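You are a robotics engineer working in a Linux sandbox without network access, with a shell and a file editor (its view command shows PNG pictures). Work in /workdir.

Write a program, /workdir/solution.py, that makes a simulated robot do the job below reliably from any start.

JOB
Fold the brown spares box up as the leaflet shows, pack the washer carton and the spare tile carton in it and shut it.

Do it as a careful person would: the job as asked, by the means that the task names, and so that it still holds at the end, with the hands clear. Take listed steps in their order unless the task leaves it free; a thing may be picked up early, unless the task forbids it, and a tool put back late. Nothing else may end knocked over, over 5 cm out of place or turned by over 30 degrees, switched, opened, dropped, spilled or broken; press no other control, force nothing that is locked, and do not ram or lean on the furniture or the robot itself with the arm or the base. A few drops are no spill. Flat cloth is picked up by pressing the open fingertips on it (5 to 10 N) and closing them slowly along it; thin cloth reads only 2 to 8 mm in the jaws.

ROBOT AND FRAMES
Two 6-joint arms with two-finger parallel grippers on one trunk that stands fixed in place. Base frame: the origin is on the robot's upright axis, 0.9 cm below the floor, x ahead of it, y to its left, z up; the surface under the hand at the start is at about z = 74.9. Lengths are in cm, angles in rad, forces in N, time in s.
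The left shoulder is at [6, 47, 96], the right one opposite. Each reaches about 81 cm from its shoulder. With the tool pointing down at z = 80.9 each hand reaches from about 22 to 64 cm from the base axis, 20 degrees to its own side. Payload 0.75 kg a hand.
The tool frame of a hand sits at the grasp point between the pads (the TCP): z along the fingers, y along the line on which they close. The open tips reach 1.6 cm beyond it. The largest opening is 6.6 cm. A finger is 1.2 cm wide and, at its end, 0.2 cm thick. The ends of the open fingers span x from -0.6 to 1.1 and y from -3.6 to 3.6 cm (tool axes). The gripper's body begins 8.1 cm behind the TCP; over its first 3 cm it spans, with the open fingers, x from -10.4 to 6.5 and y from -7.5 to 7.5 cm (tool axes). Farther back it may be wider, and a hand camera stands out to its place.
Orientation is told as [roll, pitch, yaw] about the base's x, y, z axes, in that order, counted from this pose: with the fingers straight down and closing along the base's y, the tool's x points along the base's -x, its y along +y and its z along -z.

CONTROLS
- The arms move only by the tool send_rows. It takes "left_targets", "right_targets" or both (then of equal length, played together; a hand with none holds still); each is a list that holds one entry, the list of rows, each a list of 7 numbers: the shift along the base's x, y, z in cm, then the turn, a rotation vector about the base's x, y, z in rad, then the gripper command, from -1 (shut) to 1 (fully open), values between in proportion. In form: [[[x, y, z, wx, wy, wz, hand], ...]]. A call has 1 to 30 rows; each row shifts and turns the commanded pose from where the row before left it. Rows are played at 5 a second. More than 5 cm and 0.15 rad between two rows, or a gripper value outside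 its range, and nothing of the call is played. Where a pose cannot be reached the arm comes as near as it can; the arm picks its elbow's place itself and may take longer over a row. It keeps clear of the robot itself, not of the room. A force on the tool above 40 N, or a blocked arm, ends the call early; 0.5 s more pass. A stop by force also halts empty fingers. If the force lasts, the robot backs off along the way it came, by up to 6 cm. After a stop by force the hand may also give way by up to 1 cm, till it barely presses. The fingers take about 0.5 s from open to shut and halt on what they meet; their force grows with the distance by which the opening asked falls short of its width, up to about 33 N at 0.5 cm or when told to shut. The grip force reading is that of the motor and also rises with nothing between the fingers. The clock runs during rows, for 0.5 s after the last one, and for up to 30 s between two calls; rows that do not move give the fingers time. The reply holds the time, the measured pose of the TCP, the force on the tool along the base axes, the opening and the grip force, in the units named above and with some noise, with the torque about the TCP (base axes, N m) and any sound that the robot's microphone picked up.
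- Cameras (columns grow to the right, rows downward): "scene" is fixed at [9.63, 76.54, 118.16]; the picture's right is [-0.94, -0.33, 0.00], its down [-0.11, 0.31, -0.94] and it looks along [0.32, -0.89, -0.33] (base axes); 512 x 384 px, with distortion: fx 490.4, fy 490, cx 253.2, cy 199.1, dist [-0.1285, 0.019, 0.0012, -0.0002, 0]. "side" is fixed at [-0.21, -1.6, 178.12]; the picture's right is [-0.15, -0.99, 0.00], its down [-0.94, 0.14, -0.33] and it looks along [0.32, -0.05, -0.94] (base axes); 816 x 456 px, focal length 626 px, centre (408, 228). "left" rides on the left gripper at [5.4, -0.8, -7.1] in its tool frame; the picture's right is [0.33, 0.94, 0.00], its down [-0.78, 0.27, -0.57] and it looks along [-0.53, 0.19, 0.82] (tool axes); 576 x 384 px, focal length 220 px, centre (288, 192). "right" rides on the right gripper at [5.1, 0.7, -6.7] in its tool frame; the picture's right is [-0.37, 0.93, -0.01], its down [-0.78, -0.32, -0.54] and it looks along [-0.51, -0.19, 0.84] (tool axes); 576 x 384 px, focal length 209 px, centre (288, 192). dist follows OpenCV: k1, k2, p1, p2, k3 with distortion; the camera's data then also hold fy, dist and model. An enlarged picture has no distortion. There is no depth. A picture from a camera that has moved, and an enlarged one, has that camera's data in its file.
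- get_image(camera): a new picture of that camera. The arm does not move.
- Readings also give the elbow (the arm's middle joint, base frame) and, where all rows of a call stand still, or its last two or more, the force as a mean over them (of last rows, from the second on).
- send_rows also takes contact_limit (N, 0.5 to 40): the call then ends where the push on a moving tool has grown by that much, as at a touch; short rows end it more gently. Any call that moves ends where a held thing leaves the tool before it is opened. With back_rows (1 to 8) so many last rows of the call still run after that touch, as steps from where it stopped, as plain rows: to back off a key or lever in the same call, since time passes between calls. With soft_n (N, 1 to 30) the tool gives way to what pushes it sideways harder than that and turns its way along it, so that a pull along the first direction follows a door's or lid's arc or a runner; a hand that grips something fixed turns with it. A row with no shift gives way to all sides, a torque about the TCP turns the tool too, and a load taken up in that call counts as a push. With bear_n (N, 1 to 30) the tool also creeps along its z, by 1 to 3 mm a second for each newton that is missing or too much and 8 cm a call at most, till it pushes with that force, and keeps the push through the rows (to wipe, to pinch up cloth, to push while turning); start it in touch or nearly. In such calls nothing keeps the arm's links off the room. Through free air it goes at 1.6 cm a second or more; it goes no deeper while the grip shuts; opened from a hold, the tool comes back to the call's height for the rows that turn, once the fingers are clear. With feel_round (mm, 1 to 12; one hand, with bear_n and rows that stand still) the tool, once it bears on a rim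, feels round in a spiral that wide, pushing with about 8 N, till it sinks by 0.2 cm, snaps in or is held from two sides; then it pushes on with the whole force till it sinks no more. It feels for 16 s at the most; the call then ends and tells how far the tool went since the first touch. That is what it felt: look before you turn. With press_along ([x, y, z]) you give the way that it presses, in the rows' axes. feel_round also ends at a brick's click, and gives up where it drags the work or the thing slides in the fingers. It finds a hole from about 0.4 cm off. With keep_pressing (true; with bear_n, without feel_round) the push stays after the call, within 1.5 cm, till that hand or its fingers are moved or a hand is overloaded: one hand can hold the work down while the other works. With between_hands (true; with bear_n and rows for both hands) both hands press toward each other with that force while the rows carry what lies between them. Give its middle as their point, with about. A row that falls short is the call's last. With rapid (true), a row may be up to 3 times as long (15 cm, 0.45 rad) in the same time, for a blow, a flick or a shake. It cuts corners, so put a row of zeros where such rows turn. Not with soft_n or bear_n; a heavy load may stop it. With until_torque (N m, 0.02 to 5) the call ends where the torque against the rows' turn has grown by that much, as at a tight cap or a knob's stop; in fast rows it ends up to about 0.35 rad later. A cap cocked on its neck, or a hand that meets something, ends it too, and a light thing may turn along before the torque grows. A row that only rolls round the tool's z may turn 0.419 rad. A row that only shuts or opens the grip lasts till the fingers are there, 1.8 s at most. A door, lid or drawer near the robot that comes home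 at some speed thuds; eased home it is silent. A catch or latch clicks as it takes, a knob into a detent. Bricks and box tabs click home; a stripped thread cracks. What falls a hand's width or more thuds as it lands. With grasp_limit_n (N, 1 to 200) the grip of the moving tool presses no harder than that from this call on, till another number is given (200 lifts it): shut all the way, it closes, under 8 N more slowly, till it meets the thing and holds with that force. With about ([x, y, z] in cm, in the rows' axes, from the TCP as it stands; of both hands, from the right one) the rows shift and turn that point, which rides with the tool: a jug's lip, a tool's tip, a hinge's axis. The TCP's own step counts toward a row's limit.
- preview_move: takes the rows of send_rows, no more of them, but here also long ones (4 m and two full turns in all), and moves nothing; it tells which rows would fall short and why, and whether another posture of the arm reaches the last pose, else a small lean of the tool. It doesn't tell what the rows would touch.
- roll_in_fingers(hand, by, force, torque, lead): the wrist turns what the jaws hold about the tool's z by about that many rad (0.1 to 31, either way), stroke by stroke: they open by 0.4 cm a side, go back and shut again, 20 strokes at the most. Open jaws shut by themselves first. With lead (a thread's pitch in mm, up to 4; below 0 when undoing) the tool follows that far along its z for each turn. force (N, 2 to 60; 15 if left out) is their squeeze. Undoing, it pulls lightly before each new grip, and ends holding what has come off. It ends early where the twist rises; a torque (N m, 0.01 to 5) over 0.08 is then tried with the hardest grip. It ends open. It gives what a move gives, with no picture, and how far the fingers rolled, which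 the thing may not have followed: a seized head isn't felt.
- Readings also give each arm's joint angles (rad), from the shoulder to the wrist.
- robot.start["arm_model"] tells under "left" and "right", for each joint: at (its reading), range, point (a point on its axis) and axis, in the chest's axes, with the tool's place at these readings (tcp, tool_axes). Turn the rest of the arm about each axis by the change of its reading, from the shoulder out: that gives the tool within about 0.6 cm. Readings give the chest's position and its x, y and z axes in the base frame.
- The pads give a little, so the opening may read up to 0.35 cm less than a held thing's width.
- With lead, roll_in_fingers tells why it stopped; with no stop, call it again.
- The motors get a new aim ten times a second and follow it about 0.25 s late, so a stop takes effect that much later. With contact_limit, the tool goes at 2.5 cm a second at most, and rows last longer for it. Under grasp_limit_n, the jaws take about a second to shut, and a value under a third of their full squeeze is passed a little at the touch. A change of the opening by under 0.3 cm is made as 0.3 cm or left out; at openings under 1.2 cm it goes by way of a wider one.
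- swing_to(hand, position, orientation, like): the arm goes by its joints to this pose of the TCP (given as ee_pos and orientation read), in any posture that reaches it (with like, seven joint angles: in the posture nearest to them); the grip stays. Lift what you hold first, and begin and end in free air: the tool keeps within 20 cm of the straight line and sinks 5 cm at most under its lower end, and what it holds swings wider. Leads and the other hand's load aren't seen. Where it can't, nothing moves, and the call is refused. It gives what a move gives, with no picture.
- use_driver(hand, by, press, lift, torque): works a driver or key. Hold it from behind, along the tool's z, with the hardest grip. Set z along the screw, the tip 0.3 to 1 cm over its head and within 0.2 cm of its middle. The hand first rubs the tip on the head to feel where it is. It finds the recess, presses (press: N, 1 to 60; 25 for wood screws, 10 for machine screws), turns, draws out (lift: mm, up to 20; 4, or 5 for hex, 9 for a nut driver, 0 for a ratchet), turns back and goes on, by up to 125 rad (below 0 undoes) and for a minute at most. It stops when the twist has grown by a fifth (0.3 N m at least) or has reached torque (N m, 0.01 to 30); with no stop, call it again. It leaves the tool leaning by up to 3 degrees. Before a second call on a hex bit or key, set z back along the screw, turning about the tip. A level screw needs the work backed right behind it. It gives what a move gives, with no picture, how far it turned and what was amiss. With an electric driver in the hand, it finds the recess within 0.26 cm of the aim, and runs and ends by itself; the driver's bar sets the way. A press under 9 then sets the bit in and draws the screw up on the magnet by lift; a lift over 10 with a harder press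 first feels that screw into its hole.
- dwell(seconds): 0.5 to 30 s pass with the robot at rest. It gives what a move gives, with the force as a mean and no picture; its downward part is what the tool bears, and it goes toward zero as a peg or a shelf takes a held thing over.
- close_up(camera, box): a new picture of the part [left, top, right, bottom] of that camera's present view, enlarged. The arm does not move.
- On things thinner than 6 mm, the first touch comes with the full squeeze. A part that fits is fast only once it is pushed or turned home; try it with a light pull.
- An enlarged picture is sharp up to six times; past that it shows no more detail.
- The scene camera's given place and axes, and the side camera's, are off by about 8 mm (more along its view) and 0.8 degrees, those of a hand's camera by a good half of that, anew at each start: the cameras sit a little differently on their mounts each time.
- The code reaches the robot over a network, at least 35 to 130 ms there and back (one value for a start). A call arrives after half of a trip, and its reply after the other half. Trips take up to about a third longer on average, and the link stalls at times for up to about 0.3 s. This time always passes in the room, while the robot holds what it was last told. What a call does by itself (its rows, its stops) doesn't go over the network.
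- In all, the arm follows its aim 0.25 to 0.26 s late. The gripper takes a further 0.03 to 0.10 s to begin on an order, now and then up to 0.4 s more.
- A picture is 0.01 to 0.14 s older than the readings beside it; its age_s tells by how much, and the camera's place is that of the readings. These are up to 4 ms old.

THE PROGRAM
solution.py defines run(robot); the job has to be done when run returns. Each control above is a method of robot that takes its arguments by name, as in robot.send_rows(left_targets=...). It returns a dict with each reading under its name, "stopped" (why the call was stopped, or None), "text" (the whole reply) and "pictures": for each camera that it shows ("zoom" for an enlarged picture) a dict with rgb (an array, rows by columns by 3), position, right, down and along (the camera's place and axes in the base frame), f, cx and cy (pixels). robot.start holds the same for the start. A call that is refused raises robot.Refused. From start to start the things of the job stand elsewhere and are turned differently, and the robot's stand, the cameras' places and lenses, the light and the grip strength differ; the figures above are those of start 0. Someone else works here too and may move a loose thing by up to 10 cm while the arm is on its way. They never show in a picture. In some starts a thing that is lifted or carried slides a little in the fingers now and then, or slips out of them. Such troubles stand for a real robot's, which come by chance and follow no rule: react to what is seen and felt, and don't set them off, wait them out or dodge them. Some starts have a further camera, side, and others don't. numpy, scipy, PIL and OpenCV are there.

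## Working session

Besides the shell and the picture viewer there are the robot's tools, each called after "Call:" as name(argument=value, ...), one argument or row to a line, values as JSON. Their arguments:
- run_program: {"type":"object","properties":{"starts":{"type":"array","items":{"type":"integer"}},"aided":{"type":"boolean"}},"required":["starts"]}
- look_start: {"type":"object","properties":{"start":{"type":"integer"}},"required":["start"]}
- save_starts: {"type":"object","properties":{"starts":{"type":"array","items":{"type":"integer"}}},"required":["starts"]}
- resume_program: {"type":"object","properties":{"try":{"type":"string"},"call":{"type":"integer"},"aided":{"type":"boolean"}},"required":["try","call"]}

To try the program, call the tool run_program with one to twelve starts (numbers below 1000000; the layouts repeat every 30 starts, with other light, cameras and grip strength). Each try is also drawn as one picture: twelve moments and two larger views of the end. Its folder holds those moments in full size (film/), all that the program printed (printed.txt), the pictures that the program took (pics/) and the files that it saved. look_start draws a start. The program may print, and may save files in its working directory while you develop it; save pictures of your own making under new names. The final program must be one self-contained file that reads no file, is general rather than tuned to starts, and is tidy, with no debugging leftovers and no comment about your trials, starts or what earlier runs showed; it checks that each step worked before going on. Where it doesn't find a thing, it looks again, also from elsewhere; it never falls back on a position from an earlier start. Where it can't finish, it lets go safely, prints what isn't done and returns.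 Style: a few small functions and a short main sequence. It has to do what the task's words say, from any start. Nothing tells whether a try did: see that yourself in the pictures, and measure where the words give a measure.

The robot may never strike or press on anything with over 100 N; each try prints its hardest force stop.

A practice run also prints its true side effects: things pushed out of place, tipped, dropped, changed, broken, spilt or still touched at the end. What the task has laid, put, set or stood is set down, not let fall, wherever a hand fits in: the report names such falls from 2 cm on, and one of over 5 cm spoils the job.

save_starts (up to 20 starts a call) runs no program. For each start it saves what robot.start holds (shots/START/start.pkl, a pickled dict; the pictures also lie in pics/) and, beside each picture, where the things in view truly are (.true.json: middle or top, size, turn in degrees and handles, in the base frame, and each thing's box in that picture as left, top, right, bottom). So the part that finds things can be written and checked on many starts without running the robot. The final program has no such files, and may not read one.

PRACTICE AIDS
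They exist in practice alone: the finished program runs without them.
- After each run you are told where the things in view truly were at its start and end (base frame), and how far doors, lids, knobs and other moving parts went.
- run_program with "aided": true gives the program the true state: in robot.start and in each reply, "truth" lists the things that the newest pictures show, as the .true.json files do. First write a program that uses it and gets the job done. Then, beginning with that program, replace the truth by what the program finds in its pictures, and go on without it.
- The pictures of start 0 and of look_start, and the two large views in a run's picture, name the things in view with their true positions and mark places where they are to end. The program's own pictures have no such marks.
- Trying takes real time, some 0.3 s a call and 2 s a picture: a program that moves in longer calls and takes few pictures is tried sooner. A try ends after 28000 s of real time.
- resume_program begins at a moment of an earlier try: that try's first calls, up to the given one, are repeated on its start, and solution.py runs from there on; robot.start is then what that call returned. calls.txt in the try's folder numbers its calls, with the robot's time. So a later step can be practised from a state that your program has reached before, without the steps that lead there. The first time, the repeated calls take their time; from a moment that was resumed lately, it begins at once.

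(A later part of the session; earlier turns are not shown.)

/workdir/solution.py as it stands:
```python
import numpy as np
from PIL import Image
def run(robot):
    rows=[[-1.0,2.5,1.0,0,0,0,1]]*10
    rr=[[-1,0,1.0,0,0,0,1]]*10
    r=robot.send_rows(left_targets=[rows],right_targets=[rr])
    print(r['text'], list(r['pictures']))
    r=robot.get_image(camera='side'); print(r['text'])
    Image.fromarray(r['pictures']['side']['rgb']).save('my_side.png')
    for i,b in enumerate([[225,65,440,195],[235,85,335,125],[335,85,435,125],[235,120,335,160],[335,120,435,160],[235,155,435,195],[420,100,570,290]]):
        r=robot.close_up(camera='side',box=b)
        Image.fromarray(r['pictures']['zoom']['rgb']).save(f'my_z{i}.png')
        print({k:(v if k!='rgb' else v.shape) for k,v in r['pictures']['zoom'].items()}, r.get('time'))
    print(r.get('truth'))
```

Call:
run_program(
  starts=[5],
  aided=true,
)

```text
start 5: the program ran to its end; ended at 5 s after 9 calls; force stops 0; side effects: none; picture: runs/003_start5/film.png
truly, at the start (base frame, cm): brown spares box middle [44.4, -23.2, 73.4], turned -108.0 degrees; washer carton middle [33.1, 2.7, 74.2], turned 67.0 degrees; brown spares box inside top [44.6, -23.2, 73.6], turned -108.0 degrees; spare tile carton middle [40.5, -1.6, 74.3], turned -106.0 degrees; brown spares box right back ear middle [49.8, -35.3, 73.4], turned to 0.0 degrees (shut 90.0, open 0.0); brown spares box right side middle [41.3, -32.6, 73.4], turned to -0.0 degrees (shut 90.0, open 0.0); valve housing middle [42.6, -48.3, 76.6], turned -119.0 degrees; brown spares box left front ear middle [38.8, -10.9, 73.4], turned to -0.0 degrees (shut 90.0, open 0.0); brown spares box back wall middle [52.9, -25.9, 73.4], turned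 to -0.0 degrees (shut 90.0, open 0.0); plunger tube middle [49.2, -51.6, 77.7], turned -69.0 degrees; brown spares box right lid wing middle [58.4, -37.1, 73.4], turned to 0.0 degrees (shut 90.0, open 0.0); brown spares box right front ear middle [32.6, -29.7, 73.4], turned to -0.0 degrees (shut 90.0, open 0.0); leaflet middle [59.9, 12.1, 86.6], turned -92.0 degrees; brown spares box lid middle [60.9, -28.6, 73.4], turned to -0.0 degrees (shut 90.0, open 0.0); brown spares box front wall middle [35.9, -20.4, 73.4], turned to -0.0 degrees (shut 90.0, open 0.0); brown spares box left side middle [47.5, -13.7, 73.4], turned to -0.0 degrees (shut 90.0, open 0.0)
truly, at the end (base frame, cm): brown spares box middle [44.4, -23.2, 73.4], turned -108.0 degrees; washer carton middle [33.1, 2.7, 74.2], turned 67.0 degrees; brown spares box inside top [44.6, -23.2, 73.6], turned -108.0 degrees; spare tile carton middle [40.5, -1.6, 74.3], turned -106.0 degrees; valve housing middle [42.6, -48.3, 76.6], turned -119.0 degrees; brown spares box right side middle [41.3, -32.6, 73.4], turned to -0.0 degrees (shut 90.0, open 0.0); brown spares box right front ear middle [32.6, -29.7, 73.4], turned to -0.0 degrees (shut 90.0, open 0.0); yellow float middle [31.8, -49.4, 74.9], turned -83.0 degrees; brown spares box front wall middle [35.9, -20.4, 73.4], turned to -0.0 degrees (shut 90.0, open 0.0); brown spares box right back ear middle [49.8, -35.3, 73.4], turned to 0.0 degrees (shut 90.0, open 0.0); brown spares box wall top middle [33.5, -19.6, 73.4], turned to -0.0 degrees (shut 90.0, open 0.0); plunger tube middle [49.2, -51.6, 77.7], turned -69.0 degrees; brown spares box inner wall middle [31.0, -18.8, 73.4], turned to 0.0 degrees (shut 90.0, open 0.0); brown spares box back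 wall middle [52.9, -25.9, 73.4], turned to -0.0 degrees (shut 90.0, open 0.0); brown spares box right lid wing middle [58.4, -37.1, 73.4], turned to 0.0 degrees (shut 90.0, open 0.0); brown spares box left side middle [47.5, -13.7, 73.4], turned to -0.0 degrees (shut 90.0, open 0.0)
truly, parts that move: brown spares box right back ear turns from 90 (shut) to 0 (open) degrees: 0 at the start, 0 to 0 on the way, 0 at the end; brown spares box right side turns from 90 (shut) to 0 (open) degrees: -0 at the start, -0 to -0 on the way, -0 at the end; brown spares box left front ear turns from 90 (shut) to 0 (open) degrees: -0 at the start, -0 to -0 on the way, -0 at the end; brown spares box back wall turns from 90 (shut) to 0 (open) degrees: -0 at the start, -0 to -0 on the way, -0 at the end; brown spares box right lid wing turns from 90 (shut) to 0 (open) degrees: 0 at the start, 0 to 0 on the way, 0 at the end; brown spares box right front ear turns from 90 (shut) to 0 (open) degrees: -0 at the start, -0 to -0 on the way, -0 at the end; brown spares box lid turns from 90 (shut) to 0 (open) degrees: -0 at the start, -0 to -0 on the way, -0 at the end; brown spares box front wall turns from 90 (shut) to 0 (open) degrees: -0 at the start, -0 to -0 on the way, -0 at the end
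'foot_top_z': [73.3, 75.2]}, {'name': 'brown spares box inside', 'top': [44.6, -23.2, 73.6], 'size': [12.6, 9.6], 'yaw': -108.0}, {'name': 'spare tile carton', 'centre': [40.5, -1.6, 74.3], 'size': [7.8, 5.0, 2.0], 'yaw': -106.0, 'tilt': 0, 'foot_top_z': [73.3, 75.3]}, {'name': 'valve housing', 'centre': [42.6, -48.3, 76.6], 'size': [5.5, 5.5, 6.5], 'yaw': -119.0, 'tilt': 0, 'foot_top_z': [73.3, 79.8]}, {'name': 'brown spares box right side', 'centre': [41.3, -32.6, 73.4], 'moves': 'turns', 'axis': [-0.95, 0.31, 0.0], 'pivot': [42.0, -30.4, 73.4], 'now': -0.0, 'shut_open': [90.0, 0.0]}, {'name': 'brown spares box right front ear', 'centre': [32.6, -29.7, 73.4], 'handles': [[30.6, -28.6, 73.4]], 'moves': 'turns', 'axis': [0.31, 0.95, 0.0], 'pivot': [35.3, -30.7, 73.4], 'now': -0.0, 'shut_open': [90.0, 0.0]}, {'name': 'yellow float', 'centre': [31.8, -49.4, 74.9], 'size': [4.0, 4.0, 3.2], 'yaw': -83.0, 'tilt': 0, 'foot_top_z': [73.3, 76.5]}, {'name': 'brown spares box front wall', 'centre': [35.9, -20.4, 73.4], 'moves': 'turns', 'axis': [0.31, 0.95, 0.0], 'pivot': [38.1, -21.1, 73.4], 'now': -0.0, 'shut_open': [90.0, 0.0]}, {'name': 'brown spares box right back ear', 'centre': [49.8, -35.3, 73.4], 'handles': [[51.7, -35.5, 73.4]], 'moves': 'turns', 'axis': [-0.31, -0.95, 0.0], 'pivot': [47.3, -34.6, 73.4], 'now': 0.0, 'shut_open': [90.0, 0.0]}, {'name': 'brown spares box wall top', 'centre': [33.5, -19.6, 73.4], 'moves': 'turns', 'axis': [0.31, 0.95, 0.0], 'pivot': [33.8, -19.7, 73.4], 'now': -0.0, 'shut_open': [90.0, 0.0]}, {'name': 'plunger tube', 'centre': [49.2, -51.6, 77.7], 'size': [3.7, 3.7, 8.8], 'yaw': -69.0, 'tilt': 0, 'foot_top_z': [73.3, 82.1]}, {'name': 'brown spares box inner wall', 'centre': [31.0, -18.8, 73.4], 'handles': [[29.7, -18.3, 73.4]], 'moves': 'turns',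 'axis': [0.31, 0.95, 0.0], 'pivot': [33.2, -19.5, 73.4], 'now': 0.0, 'shut_open': [90.0, 0.0]}, {'name': 'brown spares box back wall', 'centre': [52.9, -25.9, 73.4], 'moves': 'turns', 'axis': [-0.31, -0.95, 0.0], 'pivot': [50.7, -25.2, 73.4], 'now': -0.0, 'shut_open': [90.0, 0.0]}, {'name': 'brown spares box right lid wing', 'centre': [58.4, -37.1, 73.4], 'handles': [[59.0, -38.6, 73.4]], 'moves': 'turns', 'axis': [-0.95, 0.31, 0.0], 'pivot': [58.6, -35.4, 73.4], 'now': 0.0, 'shut_open': [90.0, 0.0]}, {'name': 'brown spares box left side', 'centre': [47.5, -13.7, 73.4], 'moves': 'turns', 'axis': [0.95, -0.31, 0.0], 'pivot': [46.8, -15.9, 73.4], 'now': -0.0, 'shut_open': [90.0, 0.0]}]
```

View /workdir/v/side1.png

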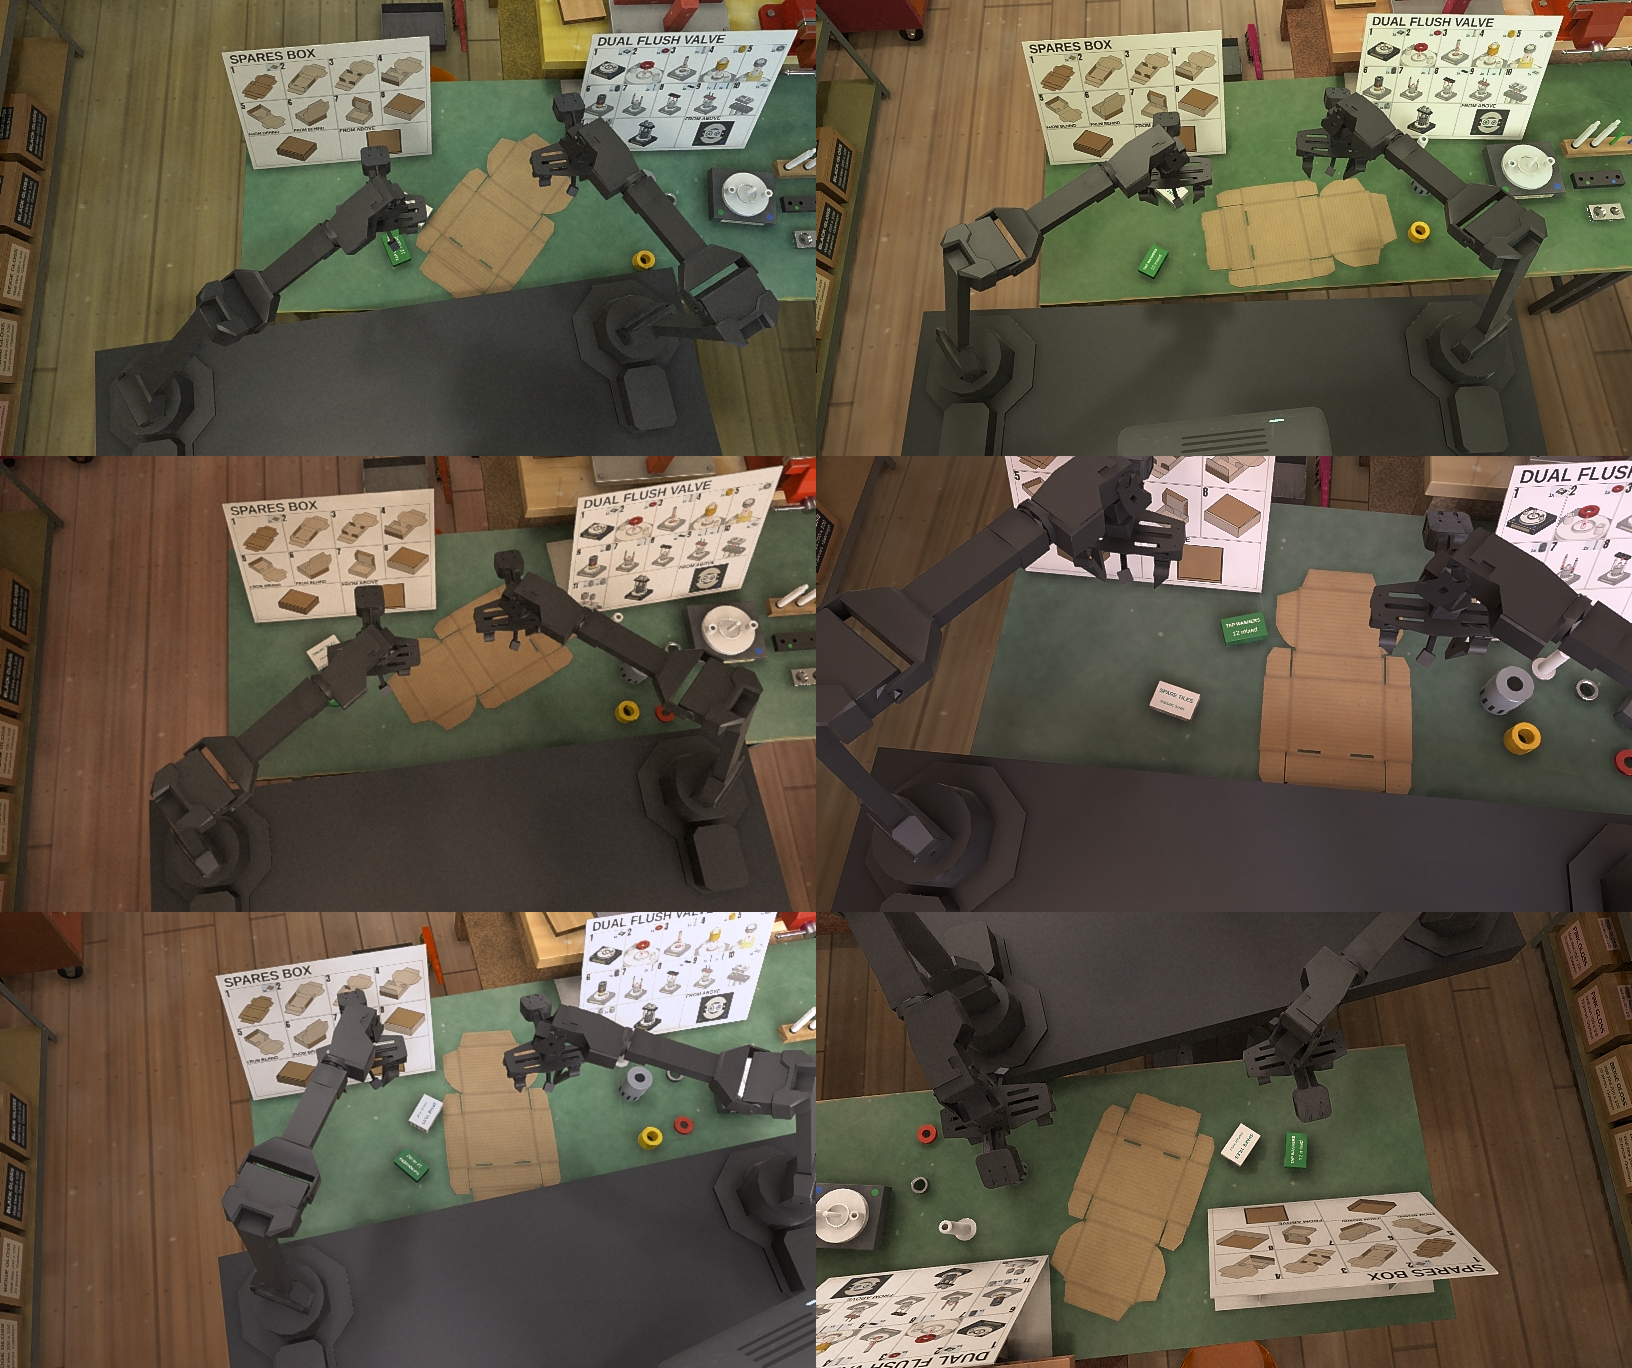

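```bash
cd /workdir; ls -R runs/003_start5 | head -70; cat runs/003_start5/calls.txt; head -c 4000 runs/003_start5/printed.txt; python3 -c "
from PIL import Image
ims=[Image.open(f'runs/003_start5/my_z{i}.png') for i in range(7)]
print([i.size for i in ims])
im=Image.new('RGB',(ims[1].size[0]*2,ims[1].size[1]*2))
for k in range(4): im.paste(ims[k+1],((k%2)*ims[1].size[0],(k//2)*ims[1].size[1]))
im.save('v/leaf.png')
"
```

```text
runs/003_start5:
calls.txt
film
film.png
my_side.png
my_z0.png
my_z1.png
my_z2.png
my_z3.png
my_z4.png
my_z5.png
my_z6.png
pics
printed.txt
solution.py

runs/003_start5/film:
00_0s.png
01_0s.png
02_0s.png
03_0s.png
04_0s.png
05_0s.png
06_5s.png
07_5s.png
08_5s.png
09_5s.png
10_5s.png
11_5s.png

runs/003_start5/pics:
000_left.json
000_left.png
000_right.json
000_right.png
000_scene.json
000_scene.png
000_side.json
000_side.png
002_side.json
002_side.png
003_zoom.json
003_zoom.png
004_zoom.json
004_zoom.png
005_zoom.json
005_zoom.png
006_zoom.json
006_zoom.png
007_zoom.json
007_zoom.png
008_zoom.json
008_zoom.png
009_zoom.json
009_zoom.png
1 2.6 s send_rows
2 2.6 s get_image
3 2.9 s close_up
4 3.2 s close_up
5 3.5 s close_up
6 3.8 s close_up
7 4.1 s close_up
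8 4.4 s close_up
9 4.7 s close_up
time: 2.6
left_ee_pos: [25.33, 26.51, 111.49]
left_orientation: [0.009, 0.012, -0.007]
left_ft_force: [1.1, -1.5, 1.3]
left_torque: [0.01, -0.05, 0.06]
left_opening: 6.6
left_gripper_force: 0.0
left_joint angles: [0.812, -0.232, 0.0, 1.639, 0.003, 1.751, 0.805]
left_elbow: [5.2, 47.81, 126.59]
right_ee_pos: [36.49, -33.69, 111.28]
right_orientation: [-0.012, 0.03, 0.0]
right_ft_force: [0.4, 0.1, -1.3]
right_torque: [0.02, 0.01, 0.05]
right_opening: 6.6
right_gripper_force: 0.0
right_joint angles: [0.412, -0.054, 0.0, 1.459, 0.0, 1.77, 0.41]
right_elbow: [10.0, -45.31, 126.29]
left joints allow a turn about the tool's z of: [3.84, -2.269]
right joints allow a turn about the tool's z of: [2.618, -3.316]
chest position: [0.02, 0.01, 96.0]
chest axes: [[1.0, 0.0, 0.0], [0.0, 1.0, 0.0], [0.0, 0.0, 1.0]] []
taken
{'position': array([ -8.52,  -2.87, 209.21]), 'right': array([-0.017 , -0.9999,  0.    ]), 'down': array([-0.941,  0.016, -0.338]), 'along': array([ 0.338 , -0.0058, -0.9411]), 'f': 2197.3, 'cx': 672.8, 'cy': 571.8, 'age_s': 0.117, 'rgb': (456, 816, 3)} None
{'position': array([ -8.52,  -2.87, 209.21]), 'right': array([-0.017 , -0.9999,  0.    ]), 'down': array([-0.941,  0.016, -0.338]), 'along': array([ 0.338 , -0.0058, -0.9411]), 'f': 5111.6, 'cx': 1411.7, 'cy': 1231.7, 'age_s': 0.111, 'rgb': (456, 816, 3)} None
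{'position': array([ -8.52,  -2.87, 209.21]), 'right': array([-0.017 , -0.9999,  0.    ]), 'down': array([-0.941,  0.016, -0.338]), 'along': array([ 0.338 , -0.0058, -0.9411]), 'f': 5111.6, 'cx': 595.7, 'cy': 1231.7, 'age_s': 0.114, 'rgb': (456, 816, 3)} None
{'position': array([ -8.52,  -2.87, 209.21]), 'right': array([-0.017 , -0.9999,  0.    ]), 'down': array([-0.941,  0.016, -0.338]), 'along': array([ 0.338 , -0.0058, -0.9411]), 'f': 5111.6, 'cx': 1411.7, 'cy': 946.1, 'age_s': 0.128, 'rgb': (456, 816, 3)} None
{'position': array([ -8.52,  -2.87, 209.21]), 'right': array([-0.017 , -0.9999,  0.    ]), 'down': array([-0.941,  0.016, -0.338]), 'along': array([ 0.338 , -0.0058, -0.9411]), 'f': 5111.6, 'cx': 595.7, 'cy': 946.1, 'age_s': 0.108, 'rgb': (456, 816, 3)} None
{'position': array([ -8.52,  -2.87, 209.21]), 'right': array([-0.017 , -0.9999,  0.    ]), 'down': array([-0.941,  0.016, -0.338]), 'along': array([ 0.338 , -0.0058, -0.9411]), 'f': 2555.8, 'cx': 705.8, 'cy': 444.2, 'age_s': 0.132, 'rgb': (456, 816, 3)} None
{'position': array([ -8.52,  -2.87, 209.21]), 'right': array([-0.017 , -0.9999,  0.    ]), 'down': array([-0.941,  0.016, -0.338]), 'along': array([ 0.338 , -0.0058, -0.9411]), 'f': 1503.4, 'cx': 199.2, 'cy': 307.2, 'age_s': 0.133, 'rgb': (456, 816, 3)} None
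[{'name': 'brown spares box', 'centre': [44.4, -23.2, 73.4], 'size': [15.3, 13.3, 0.3], 'yaw': -108.0, 'tilt': 0, 'foot_top_z': [73.3, 73.6]}, {'name': 'washer carton', 'centre': [33.1, 2.7, 74.2], 'size': [6.9, 4.1, 1.9], 'yaw': 67.0, 'tilt': 0, 'foot_top_z': [73.3, 75.2]}, {'name': 'brown spares box inside', 'top': [44.6, -23.2, 73.6], 'size': [12.6, 9.6], 'yaw': -108.0}, {'name': 'spare tile carton', 'centre': [40.5, -1.6, 74.3], 'size': [7.8, 5.0, 2.0], 'yaw': -106.0, 'tilt': 0, 'foot_top_z': [73.3, 75.3]}, {'name': 'valve housing', 'centre': [42.6, -48.3, 76.6], 'size': [5.5, 5.5, 6.5], 'yaw': -119.0, 'tilt': 0, 'foot_top_z': [73.3, 79.8]}, {'name': 'brown spares box right side', 'centre': [41.3, -32.6, 73.4], 'moves': 'turns', 'axis': [-0.95, 0.31, 0.0], 'pivot': [42.0, -30.4, 73.4], 'now': -0.0, 'shut_open': [90.0, 0.0]}, {'name': 'brown spares box right front ear', 'centre': [32.6, -29.7, 73.4], 'handles': [[30.6, -28.6, 73.4]], 'moves': 'turns', 'axis': [0.31, 0.95, 0.0], 'pivot': [35.3, -30.7, 73.4], 'now': -0.0, 'shut_open': [90.0, 0.0]}, {'name': 'yellow float', 'centre': [31.8, -49.4, 74.9], 'size': [4.0, 4.0, 3.2], 'yaw': -83.0, 'tilt': 0, 'foot_top_z': [73.3, 76.5]}, {'name': 'brown spares box front wall', 'centre': [35.9, -20.4, 73.4], 'moves': 'turns', 'axis': [0.31, 0.95, 0.0], 'pivot': [38.1, -21.1, 73.4], 'now': -0.0, 'shu[(816, 456), (816, 456), (816, 456), (816, 456), (816, 456), (816, 456), (816, 456)]
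```

View /workdir/v/leaf.png

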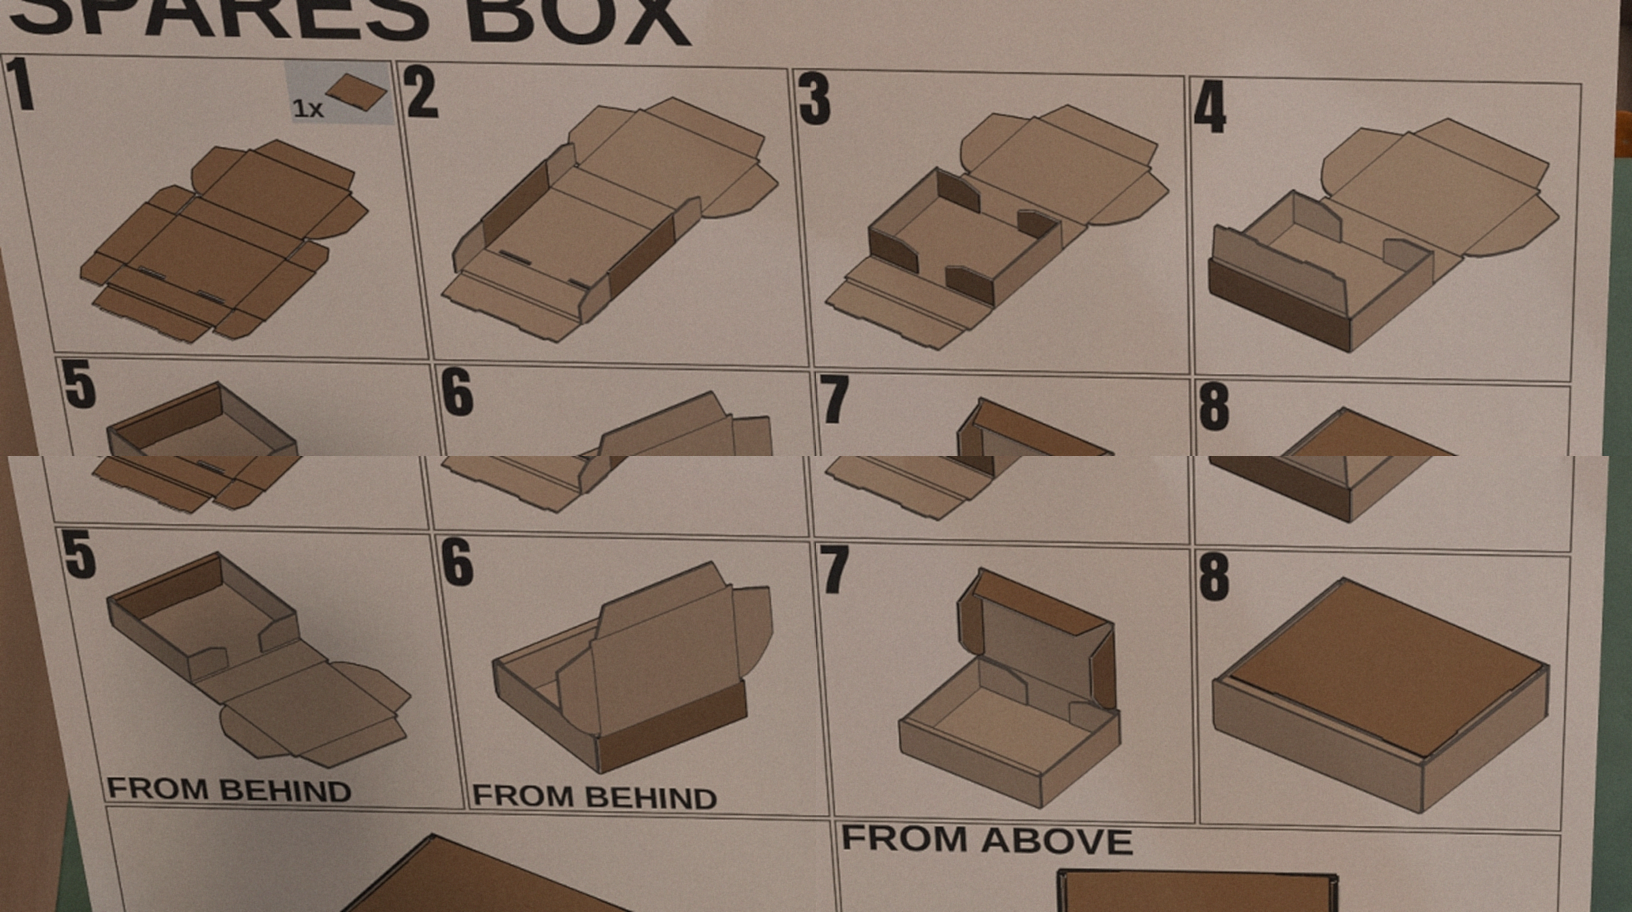

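View /workdir/runs/003_start5/my_z6.png

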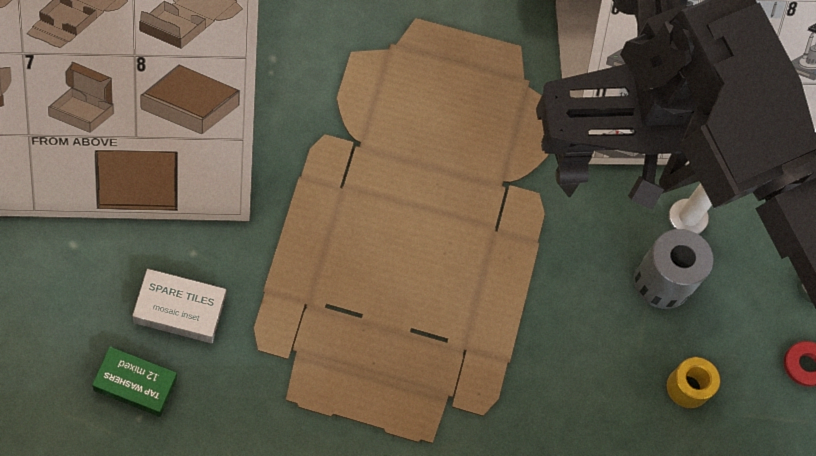

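```bash
cd /workdir; pip list 2>/dev/null; which gcc g++ cc; cat > dev/geo.py <<'E'
import pickle,json,glob,numpy as np, collections
acc=collections.defaultdict(lambda: collections.defaultdict(list))
for s in range(30):
    T={}
    for f in glob.glob(f'shots/{s}/pics/*.true.json'):
        for t in json.load(open(f))['things']: T[t['name']]=t
    b=T['brown spares box']; a=np.radians(b['yaw']); c=np.array(b['centre'])
    R=np.array([[np.cos(a),-np.sin(a),0],[np.sin(a),np.cos(a),0],[0,0,1]])
    for n,t in T.items():
        if 'spares' not in n: acc[n]['size'].append(t.get('size')); continue
        for k in('centre','pivot','top'):
            if k in t: acc[n][k].append(R.T@(np.array(t[k])-c))
        if 'axis' in t: acc[n]['axis'].append(R.T@np.array(t['axis']))
        if 'handles' in t: acc[n]['h'].append(R.T@(np.array(t['handles'][0])-c))
for n in sorted(acc):
    print(n,{k:(len(v),np.round(np.mean(v,0),2).tolist()) for k,v in acc[n].items()})
for s in range(40):
    d=pickle.load(open(f'shots/{s}/start.pkl','rb'))
    print(s,d['left_ee_pos'],d['right_ee_pos'],d['left_orientation'],d['chest position'],d['pictures']['scene']['position'],d['pictures']['side']['position'],d['pictures']['left']['f'],d['pictures']['right']['f'],d['arm_model']['left']['point'][0], d['pictures']['left']['rgb'].shape)
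E
python3 dev/geo.py
```

```text
brown spares box {'centre': (30, [0.0, 0.0, 0.0])}
brown spares box back wall {'centre': (30, [-0.01, 8.92, 0.0]), 'pivot': (30, [-0.0, 6.65, 0.0]), 'axis': (30, [1.0, 0.0, 0.0])}
brown spares box front wall {'centre': (27, [0.01, -8.94, 0.0]), 'pivot': (27, [0.01, -6.67, 0.0]), 'axis': (27, [-1.0, -0.0, 0.0])}
brown spares box inner wall {'centre': (25, [0.03, -14.07, 0.0]), 'pivot': (25, [0.02, -11.84, 0.0]), 'axis': (25, [-1.0, -0.0, 0.0]), 'h': (25, [0.03, -15.48, 0.0])}
brown spares box inside {'top': (30, [0.01, 0.16, 0.15])}
brown spares box left back ear {'centre': (22, [-9.89, 8.85, 0.0]), 'pivot': (22, [-9.99, 6.3, 0.0]), 'axis': (22, [1.0, 0.0, 0.0]), 'h': (22, [-8.99, 10.75, 0.0])}
brown spares box left front ear {'centre': (24, [-9.88, -9.2, 0.0]), 'pivot': (24, [-9.96, -6.34, 0.0]), 'axis': (24, [-1.0, -0.0, 0.0]), 'h': (24, [-8.97, -11.42, 0.0])}
brown spares box left lid wing {'centre': (8, [-8.93, 17.57, 0.0]), 'pivot': (8, [-7.27, 17.33, 0.0]), 'axis': (8, [-0.0, 1.0, 0.0]), 'h': (8, [-10.16, 18.6, 0.0])}
brown spares box left side {'centre': (27, [-9.9, -0.02, 0.0]), 'pivot': (27, [-7.65, -0.02, 0.0]), 'axis': (27, [-0.0, 1.0, 0.0])}
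brown spares box lid {'centre': (21, [-0.01, 17.33, 0.0]), 'pivot': (21, [-0.0, 11.15, 0.0]), 'axis': (21, [1.0, 0.0, 0.0])}
brown spares box lid flap {'centre': (2, [-0.02, 25.29, 0.0]), 'pivot': (2, [-0.03, 23.5, 0.0]), 'axis': (2, [1.0, 0.0, 0.0]), 'h': (2, [-0.03, 26.36, 0.0])}
brown spares box right back ear {'centre': (30, [9.88, 8.88, 0.0]), 'pivot': (30, [9.97, 6.33, 0.0]), 'axis': (30, [1.0, 0.0, 0.0]), 'h': (30, [9.46, 10.78, 0.0])}
brown spares box right front ear {'centre': (27, [9.91, -9.18, 0.0]), 'pivot': (27, [9.98, -6.31, 0.0]), 'axis': (27, [-1.0, -0.0, 0.0]), 'h': (27, [9.49, -11.39, 0.0])}
brown spares box right lid wing {'centre': (22, [8.88, 17.59, 0.0]), 'pivot': (22, [7.19, 17.33, 0.0]), 'axis': (22, [0.0, -1.0, 0.0]), 'h': (22, [10.1, 18.63, 0.0])}
brown spares box right side {'centre': (30, [9.92, 0.0, 0.0]), 'pivot': (30, [7.65, 0.0, 0.0]), 'axis': (30, [0.0, -1.0, 0.0])}
brown spares box wall top {'centre': (26, [0.04, -11.52, 0.0]), 'pivot': (26, [0.02, -11.17, 0.0]), 'axis': (26, [-1.0, -0.0, 0.0])}
leaflet {'size': (10, [42.0, 19.3, 26.5])}
plunger tube {'size': (7, [3.83, 3.83, 8.57])}
ring weight {'size': (1, [3.4, 3.4, 1.2])}
spare tile carton {'size': (30, [7.47, 4.77, 1.92])}
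valve housing {'size': (15, [5.5, 5.5, 6.49])}
washer carton {'size': (30, [7.02, 4.22, 1.91])}
yellow float {'size': (6, [4.03, 4.03, 3.02])}
0 [35.21, -0.26, 95.01] [33.75, -35.63, 99.07] [0.023, 0.014, -0.005] [-0.01, 0.01, 96.0] [  9.63  76.54 118.16] [ -0.21  -1.6  178.12] 219.6 209.4 [6.0, 47.0, -4.81] (384, 576, 3)
1 [35.36, 22.28, 98.03] [28.14, -5.91, 95.26] [0.016, 0.017, -0.002] [0.0, -0.01, 95.99] [ 23.49  96.64 115.77] [  9.87  26.6  175.1 ] 242.4 214.3 [6.0, 47.0, -4.81] (384, 576, 3)
2 [35.71, 21.71, 96.68] [27.53, -8.7, 106.2] [0.014, 0.016, -0.002] [-0.0, -0.01, 96.01] [ 11.36 -67.85 126.37] [  5.9   15.79 174.81] 212.4 262.5 [6.0, 47.0, -4.8] (384, 576, 3)
3 [33.24, 11.85, 98.82] [49.82, -46.84, 97.87] [0.016, 0.014, -0.002] [0.0, -0.01, 96.01] [ 12.07  76.28 105.59] [  9.39 -20.09 172.04] 239.8 215.8 [6.0, 47.0, -4.81] (384, 576, 3)
4 [27.81, 8.13, 104.8] [32.58, -13.44, 101.71] [0.019, 0.012, -0.002] [-0.01, -0.0, 96.0] [ 16.67 120.73 127.13] [ 19.14  13.58 173.44] 215.2 243.9 [6.0, 47.0, -4.8] (384, 576, 3)
5 [35.18, 1.91, 100.68] [46.14, -33.65, 101.58] [0.019, 0.016, -0.007] [0.02, 0.01, 96.0] [ -1.66 -85.97 108.28] [ -8.52  -2.87 209.21] 209.7 227.9 [6.0, 47.0, -4.8] (384, 576, 3)
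6 [26.18, 12.4, 107.03] [33.71, -10.08, 100.93] [0.019, 0.012, -0.004] [-0.0, 0.0, 95.98] [  8.99 -71.53 116.45] [ -9.26  21.54 207.5 ] 245.7 216.2 [6.0, 47.0, -4.8] (384, 576, 3)
7 [34.07, 9.43, 103.55] [31.97, -14.99, 102.37] [0.019, 0.014, -0.004] [-0.0, 0.0, 96.01] [ 12.52  85.67 110.15] [  8.13   8.15 174.13] 212.0 247.7 [6.0, 47.0, -4.81] (384, 576, 3)
8 [37.79, 17.81, 97.55] [33.73, -10.05, 96.98] [0.016, 0.016, -0.002] [-0.02, -0.01, 96.02] [ 32.38 105.28 103.84] [-11.04  35.48 207.61] 242.3 228.1 [6.0, 47.0, -4.81] (384, 576, 3)
9 [28.89, -0.8, 103.69] [34.37, -35.74, 102.65] [0.021, 0.012, -0.007] [-0.01, -0.0, 96.01] [  6.12 108.66 118.63] [ -1.75  -0.67 212.65] 233.1 220.7 [6.0, 47.0, -4.81] (384, 576, 3)
10 [34.46, 7.51, 100.93] [34.49, -23.69, 103.93] [0.017, 0.016, -0.004] [0.01, 0.0, 96.01] [ 19.21  83.14 115.92] [  9.51  -8.98 172.63] 234.1 245.8 [6.0, 47.0, -4.81] (384, 576, 3)
11 [38.39, 16.45, 98.36] [37.97, -17.15, 96.52] [0.014, 0.016, 0.0] [-0.0, -0.0, 95.98] [ 11.18 -76.13 106.2 ] [ -0.38   0.55 207.29] 232.1 210.7 [6.0, 47.0, -4.8] (384, 576, 3)
12 [35.05, 4.2, 103.22] [41.97, -24.81, 97.02] [0.021, 0.015, -0.004] [0.0, 0.01, 96.0] [ 36.   -82.12 104.94] [ -3.02 -10.39 204.85] 226.2 260.5 [6.0, 47.0, -4.8] (384, 576, 3)
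13 [33.45, 11.55, 103.88] [36.35, -20.45, 100.32] [0.019, 0.014, -0.004] [-0.0, -0.0, 95.98] [  9.45  86.43 120.7 ] [ 11.46  -1.87 173.23] 254.7 249.6 [6.0, 47.0, -4.8] (384, 576, 3)
14 [28.34, 5.66, 106.86] [39.03, -33.61, 104.87] [0.019, 0.012, -0.007] [-0.01, -0.0, 96.0] [ 17.79  81.6  111.85] [ 12.93 -26.8  170.91] 233.2 211.9 [6.0, 47.0, -4.81] (384, 576, 3)
15 [34.2, 8.8, 100.11] [39.77, -21.86, 97.66] [0.019, 0.014, -0.002] [-0.01, -0.0, 96.0] [ 11.18  81.45 113.52] [-18.56   0.43 207.86] 234.8 258.6 [6.0, 47.0, -4.8] (384, 576, 3)
16 [34.68, 6.74, 101.87] [40.18, -28.07, 106.55] [0.019, 0.014, -0.003] [-0.0, -0.0, 96.0] [ 60.28 -79.11 118.88] [-21.65  89.99 221.45] 242.6 247.3 [6.0, 47.0, -4.8] (384, 576, 3)
17 [38.93, 14.87, 96.39] [32.17, -14.67, 105.98] [0.017, 0.018, -0.003] [0.01, -0.0, 96.0] [ 11.13  89.85 111.9 ] [  0.56   8.35 208.82] 222.8 237.1 [6.0, 47.0, -4.8] (384, 576, 3)
18 [40.35, 57.98, 93.51] [37.58, -34.95, 99.37] [-0.007, 0.026, 0.002] [0.01, 0.0, 95.98] [ 21.95 103.08 110.83] [ 34.01  15.95 189.87] 211.9 210.8 [6.0, 47.0, -4.81] (384, 576, 3)
19 [40.84, 24.47, 97.91] [32.83, -12.8, 99.78] [0.012, 0.017, -0.004] [0.0, -0.0, 96.01] [ 15.52  93.95 116.25] [  1.23   8.31 170.57] 260.7 231.1 [6.0, 47.0, -4.8] (384, 576, 3)
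20 [33.1, 12.27, 101.86] [31.28, -16.48, 107.27] [0.019, 0.015, -0.004] [0.02, -0.02, 96.01] [  5.67  83.4  127.1 ] [ 64.91   9.88 172.98] 244.6 226.3 [6.0, 47.0, -4.8] (384, 576, 3)
21 [34.94, 4.74, 97.02] [36.17, -20.91, 101.87] [0.021, 0.014, -0.003] [-0.0, 0.01, 96.01] [ 16.2   82.81 123.95] [  4.53   2.03 210.28] 254.7 223.2 [6.0, 47.0, -4.8] (384, 576, 3)
22 [32.79, 13.29, 103.66] [39.02, -14.62, 96.18] [0.017, 0.016, -0.004] [0.01, 0.01, 96.01] [ 18.58  86.01 104.84] [1.7000e-01 9.5200e+00 2.0938e+02] 262.8 213.0 [6.0, 47.0, -4.81] (384, 576, 3)
23 [34.28, 8.4, 103.68] [37.22, -18.7, 96.56] [0.019, 0.014, -0.004] [0.02, -0.0, 96.02] [ 81.24 -73.31 117.61] [ 13.63   3.66 178.39] 215.8 213.0 [6.0, 47.0, -4.81] (384, 576, 3)
24 [35.13, 2.57, 98.65] [39.27, -29.79, 102.15] [0.019, 0.014, -0.005] [0.01, -0.0, 96.01] [ 19.91  83.52 111.78] [ 10.74   4.42 173.58] 247.8 210.3 [6.0, 47.0, -4.8] (384, 576, 3)
25 [39.32, 26.04, 100.48] [34.69, -5.75, 96.88] [0.012, 0.018, -0.002] [0.02, 0.0, 95.99] [ 16.38  96.6  122.66] [-11.84  29.29 203.43] 218.1 259.3 [6.0, 47.0, -4.8] (384, 576, 3)
26 [39.33, 60.76, 92.81] [29.41, -33.51, 96.3] [-0.009, 0.024, 0.002] [0.0, -0.0, 95.97] [107.17 -43.9  119.6 ] [ -65.77 -145.61  208.24] 230.2 219.7 [6.0, 47.0, -4.8] (384, 576, 3)
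27 [34.13, 9.13, 103.93] [35.73, -26.49, 101.38] [0.019, 0.014, -0.004] [-0.01, 0.01, 95.99] [ 19.52  85.7  123.44] [ 16.32   0.62 181.38] 226.3 245.2 [6.0, 47.0, -4.81] (384, 576, 3)
28 [35.12, 2.92, 96.9] [33.95, -40.39, 100.78] [0.021, 0.016, -0.005] [0.01, 0.0, 96.01] [-10.19 -76.7  125.87] [ 61.61 -15.3  180.8 ] 241.4 228.8 [6.0, 47.0, -4.81] (384, 576, 3)
29 [34.25, 8.45, 100.47] [31.15, -16.73, 107.51] [0.019, 0.014, -0.004] [0.0, 0.01, 96.0] [  8.29  85.72 106.04] [  3.41  11.98 175.99] 226.0 208.4 [6.0, 47.0, -4.81] (384, 576, 3)
30 [40.04, 58.91, 94.53] [38.68, -44.9, 102.2] [-0.009, 0.026, 0.002] [-0.0, 0.0, 96.02] [ 16.73 109.02 107.54] [ -1.42  37.3  223.6 ] 214.0 258.5 [6.0, 47.0, -4.81] (384, 576, 3)
31 [37.05, 19.34, 99.88] [34.17, -8.54, 102.85] [0.016, 0.017, -0.002] [0.0, 0.0, 96.0] [  9.6   93.7  110.67] [ 61.1   17.03 179.98] 226.7 245.3 [6.0, 47.0, -4.81] (384, 576, 3)
32 [43.98, 24.74, 96.77] [32.97, -12.61, 102.27] [0.012, 0.019, -0.004] [0.02, 0.01, 95.99] [  9.91 -73.37 107.93] [  4.23 -11.79 171.65] 236.4 254.4 [6.0, 47.0, -4.8] (384, 576, 3)
33 [34.02, 9.24, 98.54] [49.81, -46.83, 97.59] [0.017, 0.014, -0.004] [-0.0, -0.01, 95.99] [-24.93 -52.63 126.15] [ 48.47 -18.78 177.45] 263.3 235.6 [6.0, 47.0, -4.8] (384, 576, 3)
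34 [34.2, 8.89, 102.84] [37.52, -18.04, 98.65] [0.019, 0.014, -0.004] [-0.0, 0.02, 95.99] [ 37.78  91.54 110.01] [ 13.97  -7.25 170.39] 252.8 245.1 [6.0, 47.0, -4.81] (384, 576, 3)
35 [35.08, 2.87, 98.65] [41.25, -35.67, 102.8] [0.019, 0.016, -0.007] [-0.01, 0.0, 95.99] [ -3.28 -77.92 128.41] [ 61.45 -10.51 181.33] 219.9 250.7 [6.0, 47.0, -4.81] (384, 576, 3)
36 [26.64, 11.4, 106.8] [33.27, -11.55, 99.66] [0.021, 0.012, -0.005] [0.01, -0.01, 96.02] [  8.11  89.85 119.83] [ 33.69  19.09 180.83] 217.6 264.1 [6.0, 47.0, -4.8] (384, 576, 3)
37 [38.71, 15.6, 96.33] [35.59, -21.81, 104.5] [0.016, 0.015, -0.004] [-0.01, 0.0, 96.0] [ 34.31 -82.54 108.48] [  9.28  -3.19 174.39] 227.5 212.7 [6.0, 47.0, -4.81] (384, 576, 3)
38 [36.4, 20.65, 101.43] [39.45, -13.13, 95.82] [0.016, 0.016, 0.0] [0.02, 0.0, 96.0] [ 33.3   98.71 126.87] [  6.36  35.91 175.69] 225.8 256.2 [6.0, 47.0, -4.8] (384, 576, 3)
39 [28.82, -0.51, 99.9] [30.57, -39.4, 105.76] [0.023, 0.014, -0.005] [-0.01, -0.0, 95.99] [ 10.77  70.2  125.27] [ 47.49 -18.65 181.6 ] 218.8 233.8 [6.0, 47.0, -4.81] (384, 576, 3)which: no gcc in (/usr/local/sbin:/usr/local/bin:/usr/sbin:/usr/bin:/sbin:/bin)
which: no g++ in (/usr/local/sbin:/usr/local/bin:/usr/sbin:/usr/bin:/sbin:/bin)
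which: no cc in (/usr/local/sbin:/usr/local/bin:/usr/sbin:/usr/bin:/sbin:/bin)
```

Call:
save_starts(
  starts=[100,257,1003,5011,20019,77777,123456,500001,654321,999999,314159,271828],
)

```text
shots/100: start.pkl, pics/000_scene.true.json, pics/000_right.true.json, pics/000_left.true.json, pics/000_side.true.json
shots/257: start.pkl, pics/000_scene.true.json, pics/000_right.true.json, pics/000_left.true.json, pics/000_side.true.json
shots/1003: start.pkl, pics/000_scene.true.json, pics/000_right.true.json, pics/000_left.true.json, pics/000_side.true.json
shots/5011: start.pkl, pics/000_scene.true.json, pics/000_right.true.json, pics/000_left.true.json, pics/000_side.true.json
shots/20019: start.pkl, pics/000_scene.true.json, pics/000_right.true.json, pics/000_left.true.json, pics/000_side.true.json
shots/77777: start.pkl, pics/000_scene.true.json, pics/000_right.true.json, pics/000_left.true.json, pics/000_side.true.json
shots/123456: start.pkl, pics/000_scene.true.json, pics/000_right.true.json, pics/000_left.true.json, pics/000_side.true.json
shots/500001: start.pkl, pics/000_scene.true.json, pics/000_right.true.json, pics/000_left.true.json, pics/000_side.true.json
shots/654321: start.pkl, pics/000_scene.true.json, pics/000_right.true.json, pics/000_left.true.json, pics/000_side.true.json
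shots/999999: start.pkl, pics/000_scene.true.json, pics/000_right.true.json, pics/000_left.true.json, pics/000_side.true.json
shots/314159: start.pkl, pics/000_scene.true.json, pics/000_right.true.json, pics/000_left.true.json, pics/000_side.true.json
shots/271828: start.pkl, pics/000_scene.true.json, pics/000_right.true.json, pics/000_left.true.json, pics/000_side.true.json
```

```bash
cd /workdir; python3 -c "import matplotlib" ; python3 -c "import numba"; python3 --version; cat > dev/lib0.py <<'E'
import numpy as np, cv2, pickle, time
from scipy.spatial.transform import Rotation as Rot
from PIL import Image
DOWN=np.diag([-1.,1,-1])
def rv(v): return Rot.from_rotvec(v).as_matrix()
def rpy(o): return Rot.from_euler('xyz',o).as_matrix()@DOWN
def logr(R): return Rot.from_matrix(R).as_rotvec()
def rd(r,h): return np.array(r[h+'_ee_pos'],float), rpy(r[h+'_orientation'])
def save(name,o): pickle.dump(o,open(name+'.pkl','wb'))
class Bot:
    def __init__(s,robot):
        s.robot=robot; s.r=robot.start
        s.cmd={h:rd(s.r,h) for h in('left','right')}; s.g={'left':1,'right':1}
    def go(s,left=None,right=None,gl=None,gr=None,v=3.,w=.12,hold=0,**kw):
        T={h:t for h,t in(('left',left),('right',right)) if t is not None}
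        if gl is not None: s.g['left']=gl; T.setdefault('left',s.cmd['left'])
        if gr is not None: s.g['right']=gr; T.setdefault('right',s.cmd['right'])
        D={h:(np.array(t[0])-s.cmd[h][0],logr(t[1]@s.cmd[h][1].T)) for h,t in T.items()}
        n=max(1,*[int(np.ceil(max(np.linalg.norm(a)/v,np.linalg.norm(b)/w))) for a,b in D.values()])
        rows={h:[[*(a/n),*(b/n),s.g[h]]]*n+[[0]*6+[s.g[h]]]*hold for h,(a,b) in D.items()}
        for i in range(0,n+hold,30):
            s.r=s.robot.send_rows(**{h+'_targets':[[list(map(float,x)) for x in rows[h][i:i+30]]] for h in rows},**kw)
            if s.r['stopped']: print('STOP',s.r['stopped']); break
        for h,t in T.items(): s.cmd[h]=(np.array(t[0],float),t[1])
        return s.r
    def rep(s,h,tag=''):
        p,R=rd(s.r,h); print(tag,h,'t',s.r['time'],'p',p,'err',np.round(p-s.cmd[h][0],2),np.round(logr(R@s.cmd[h][1].T),3),'F',s.r[h+'_ft_force'],'q',s.r[h+'_joint angles'],'open',s.r[h+'_opening'])
def proj(c,P):
    d=np.asarray(P,float)-c['position']; z=d@c['along']
    return np.stack([c['cx']+c['f']*(d@c['right'])/z,c['cy']+c['f']*(d@c['down'])/z],-1)
E
cat > dev/e1.py <<'E'
def run(robot):
    b=Bot(robot); S=robot.start
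    tr={t['name']:t for t in S['truth']}; B=tr['brown spares box']
    c=S['pictures']['side']; Rb=rv([0,0,np.radians(B['yaw'])]); zs=[]
    for y in(-13,-4,5,14,23):
        for x in(-7,7):
            u=proj(c,np.array(B['centre'])+Rb@[x,y,0])
            zs.append(robot.close_up(camera='side',box=[u[0]-72,u[1]-40,u[0]+72,u[1]+40])['pictures']['zoom'])
    save('zs',(zs,S['truth']))
    for i in range(3):
        b.go(left=b.cmd['left'],right=b.cmd['right']); b.rep('left'); b.rep('right')
    sc=S['pictures']['scene']; P=np.array([35,10,98.]); d=P+[0,0,6]-sc['position']; a=np.arctan2(d[1],d[0])
    out=[]
    for k,(yaw,g) in enumerate([(a,1),(a,-1),(a+np.pi/2,-1),(a+np.pi,1)]):
        r=b.go(left=(P,rpy([0,0,yaw])),gl=g,hold=4); b.rep('left')
        u=proj(sc,P+[0,0,5]); z=robot.close_up(camera='scene',box=[u[0]-80,u[1]-60,u[0]+80,u[1]+60])['pictures']['zoom']
        u=proj(sc,P+[0,0,11]); z2=robot.close_up(camera='scene',box=[u[0]-140,max(0,u[1]-105),u[0]+140,u[1]+105])['pictures']['zoom']
        out.append((z,z2,{k:v for k,v in r.items()}))
    save('fing',out)
    print(r['text']); print(len(r.get('truth',[])))
E
cat dev/lib0.py dev/e1.py > solution.py
```

```text
Python 3.13.15
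Traceback (most recent call last):
  File "<string>", line 1, in <module>
    import matplotlib
ModuleNotFoundError: No module named 'matplotlib'
Traceback (most recent call last):
  File "<string>", line 1, in <module>
    import numba
ModuleNotFoundError: No module named 'numba'
```

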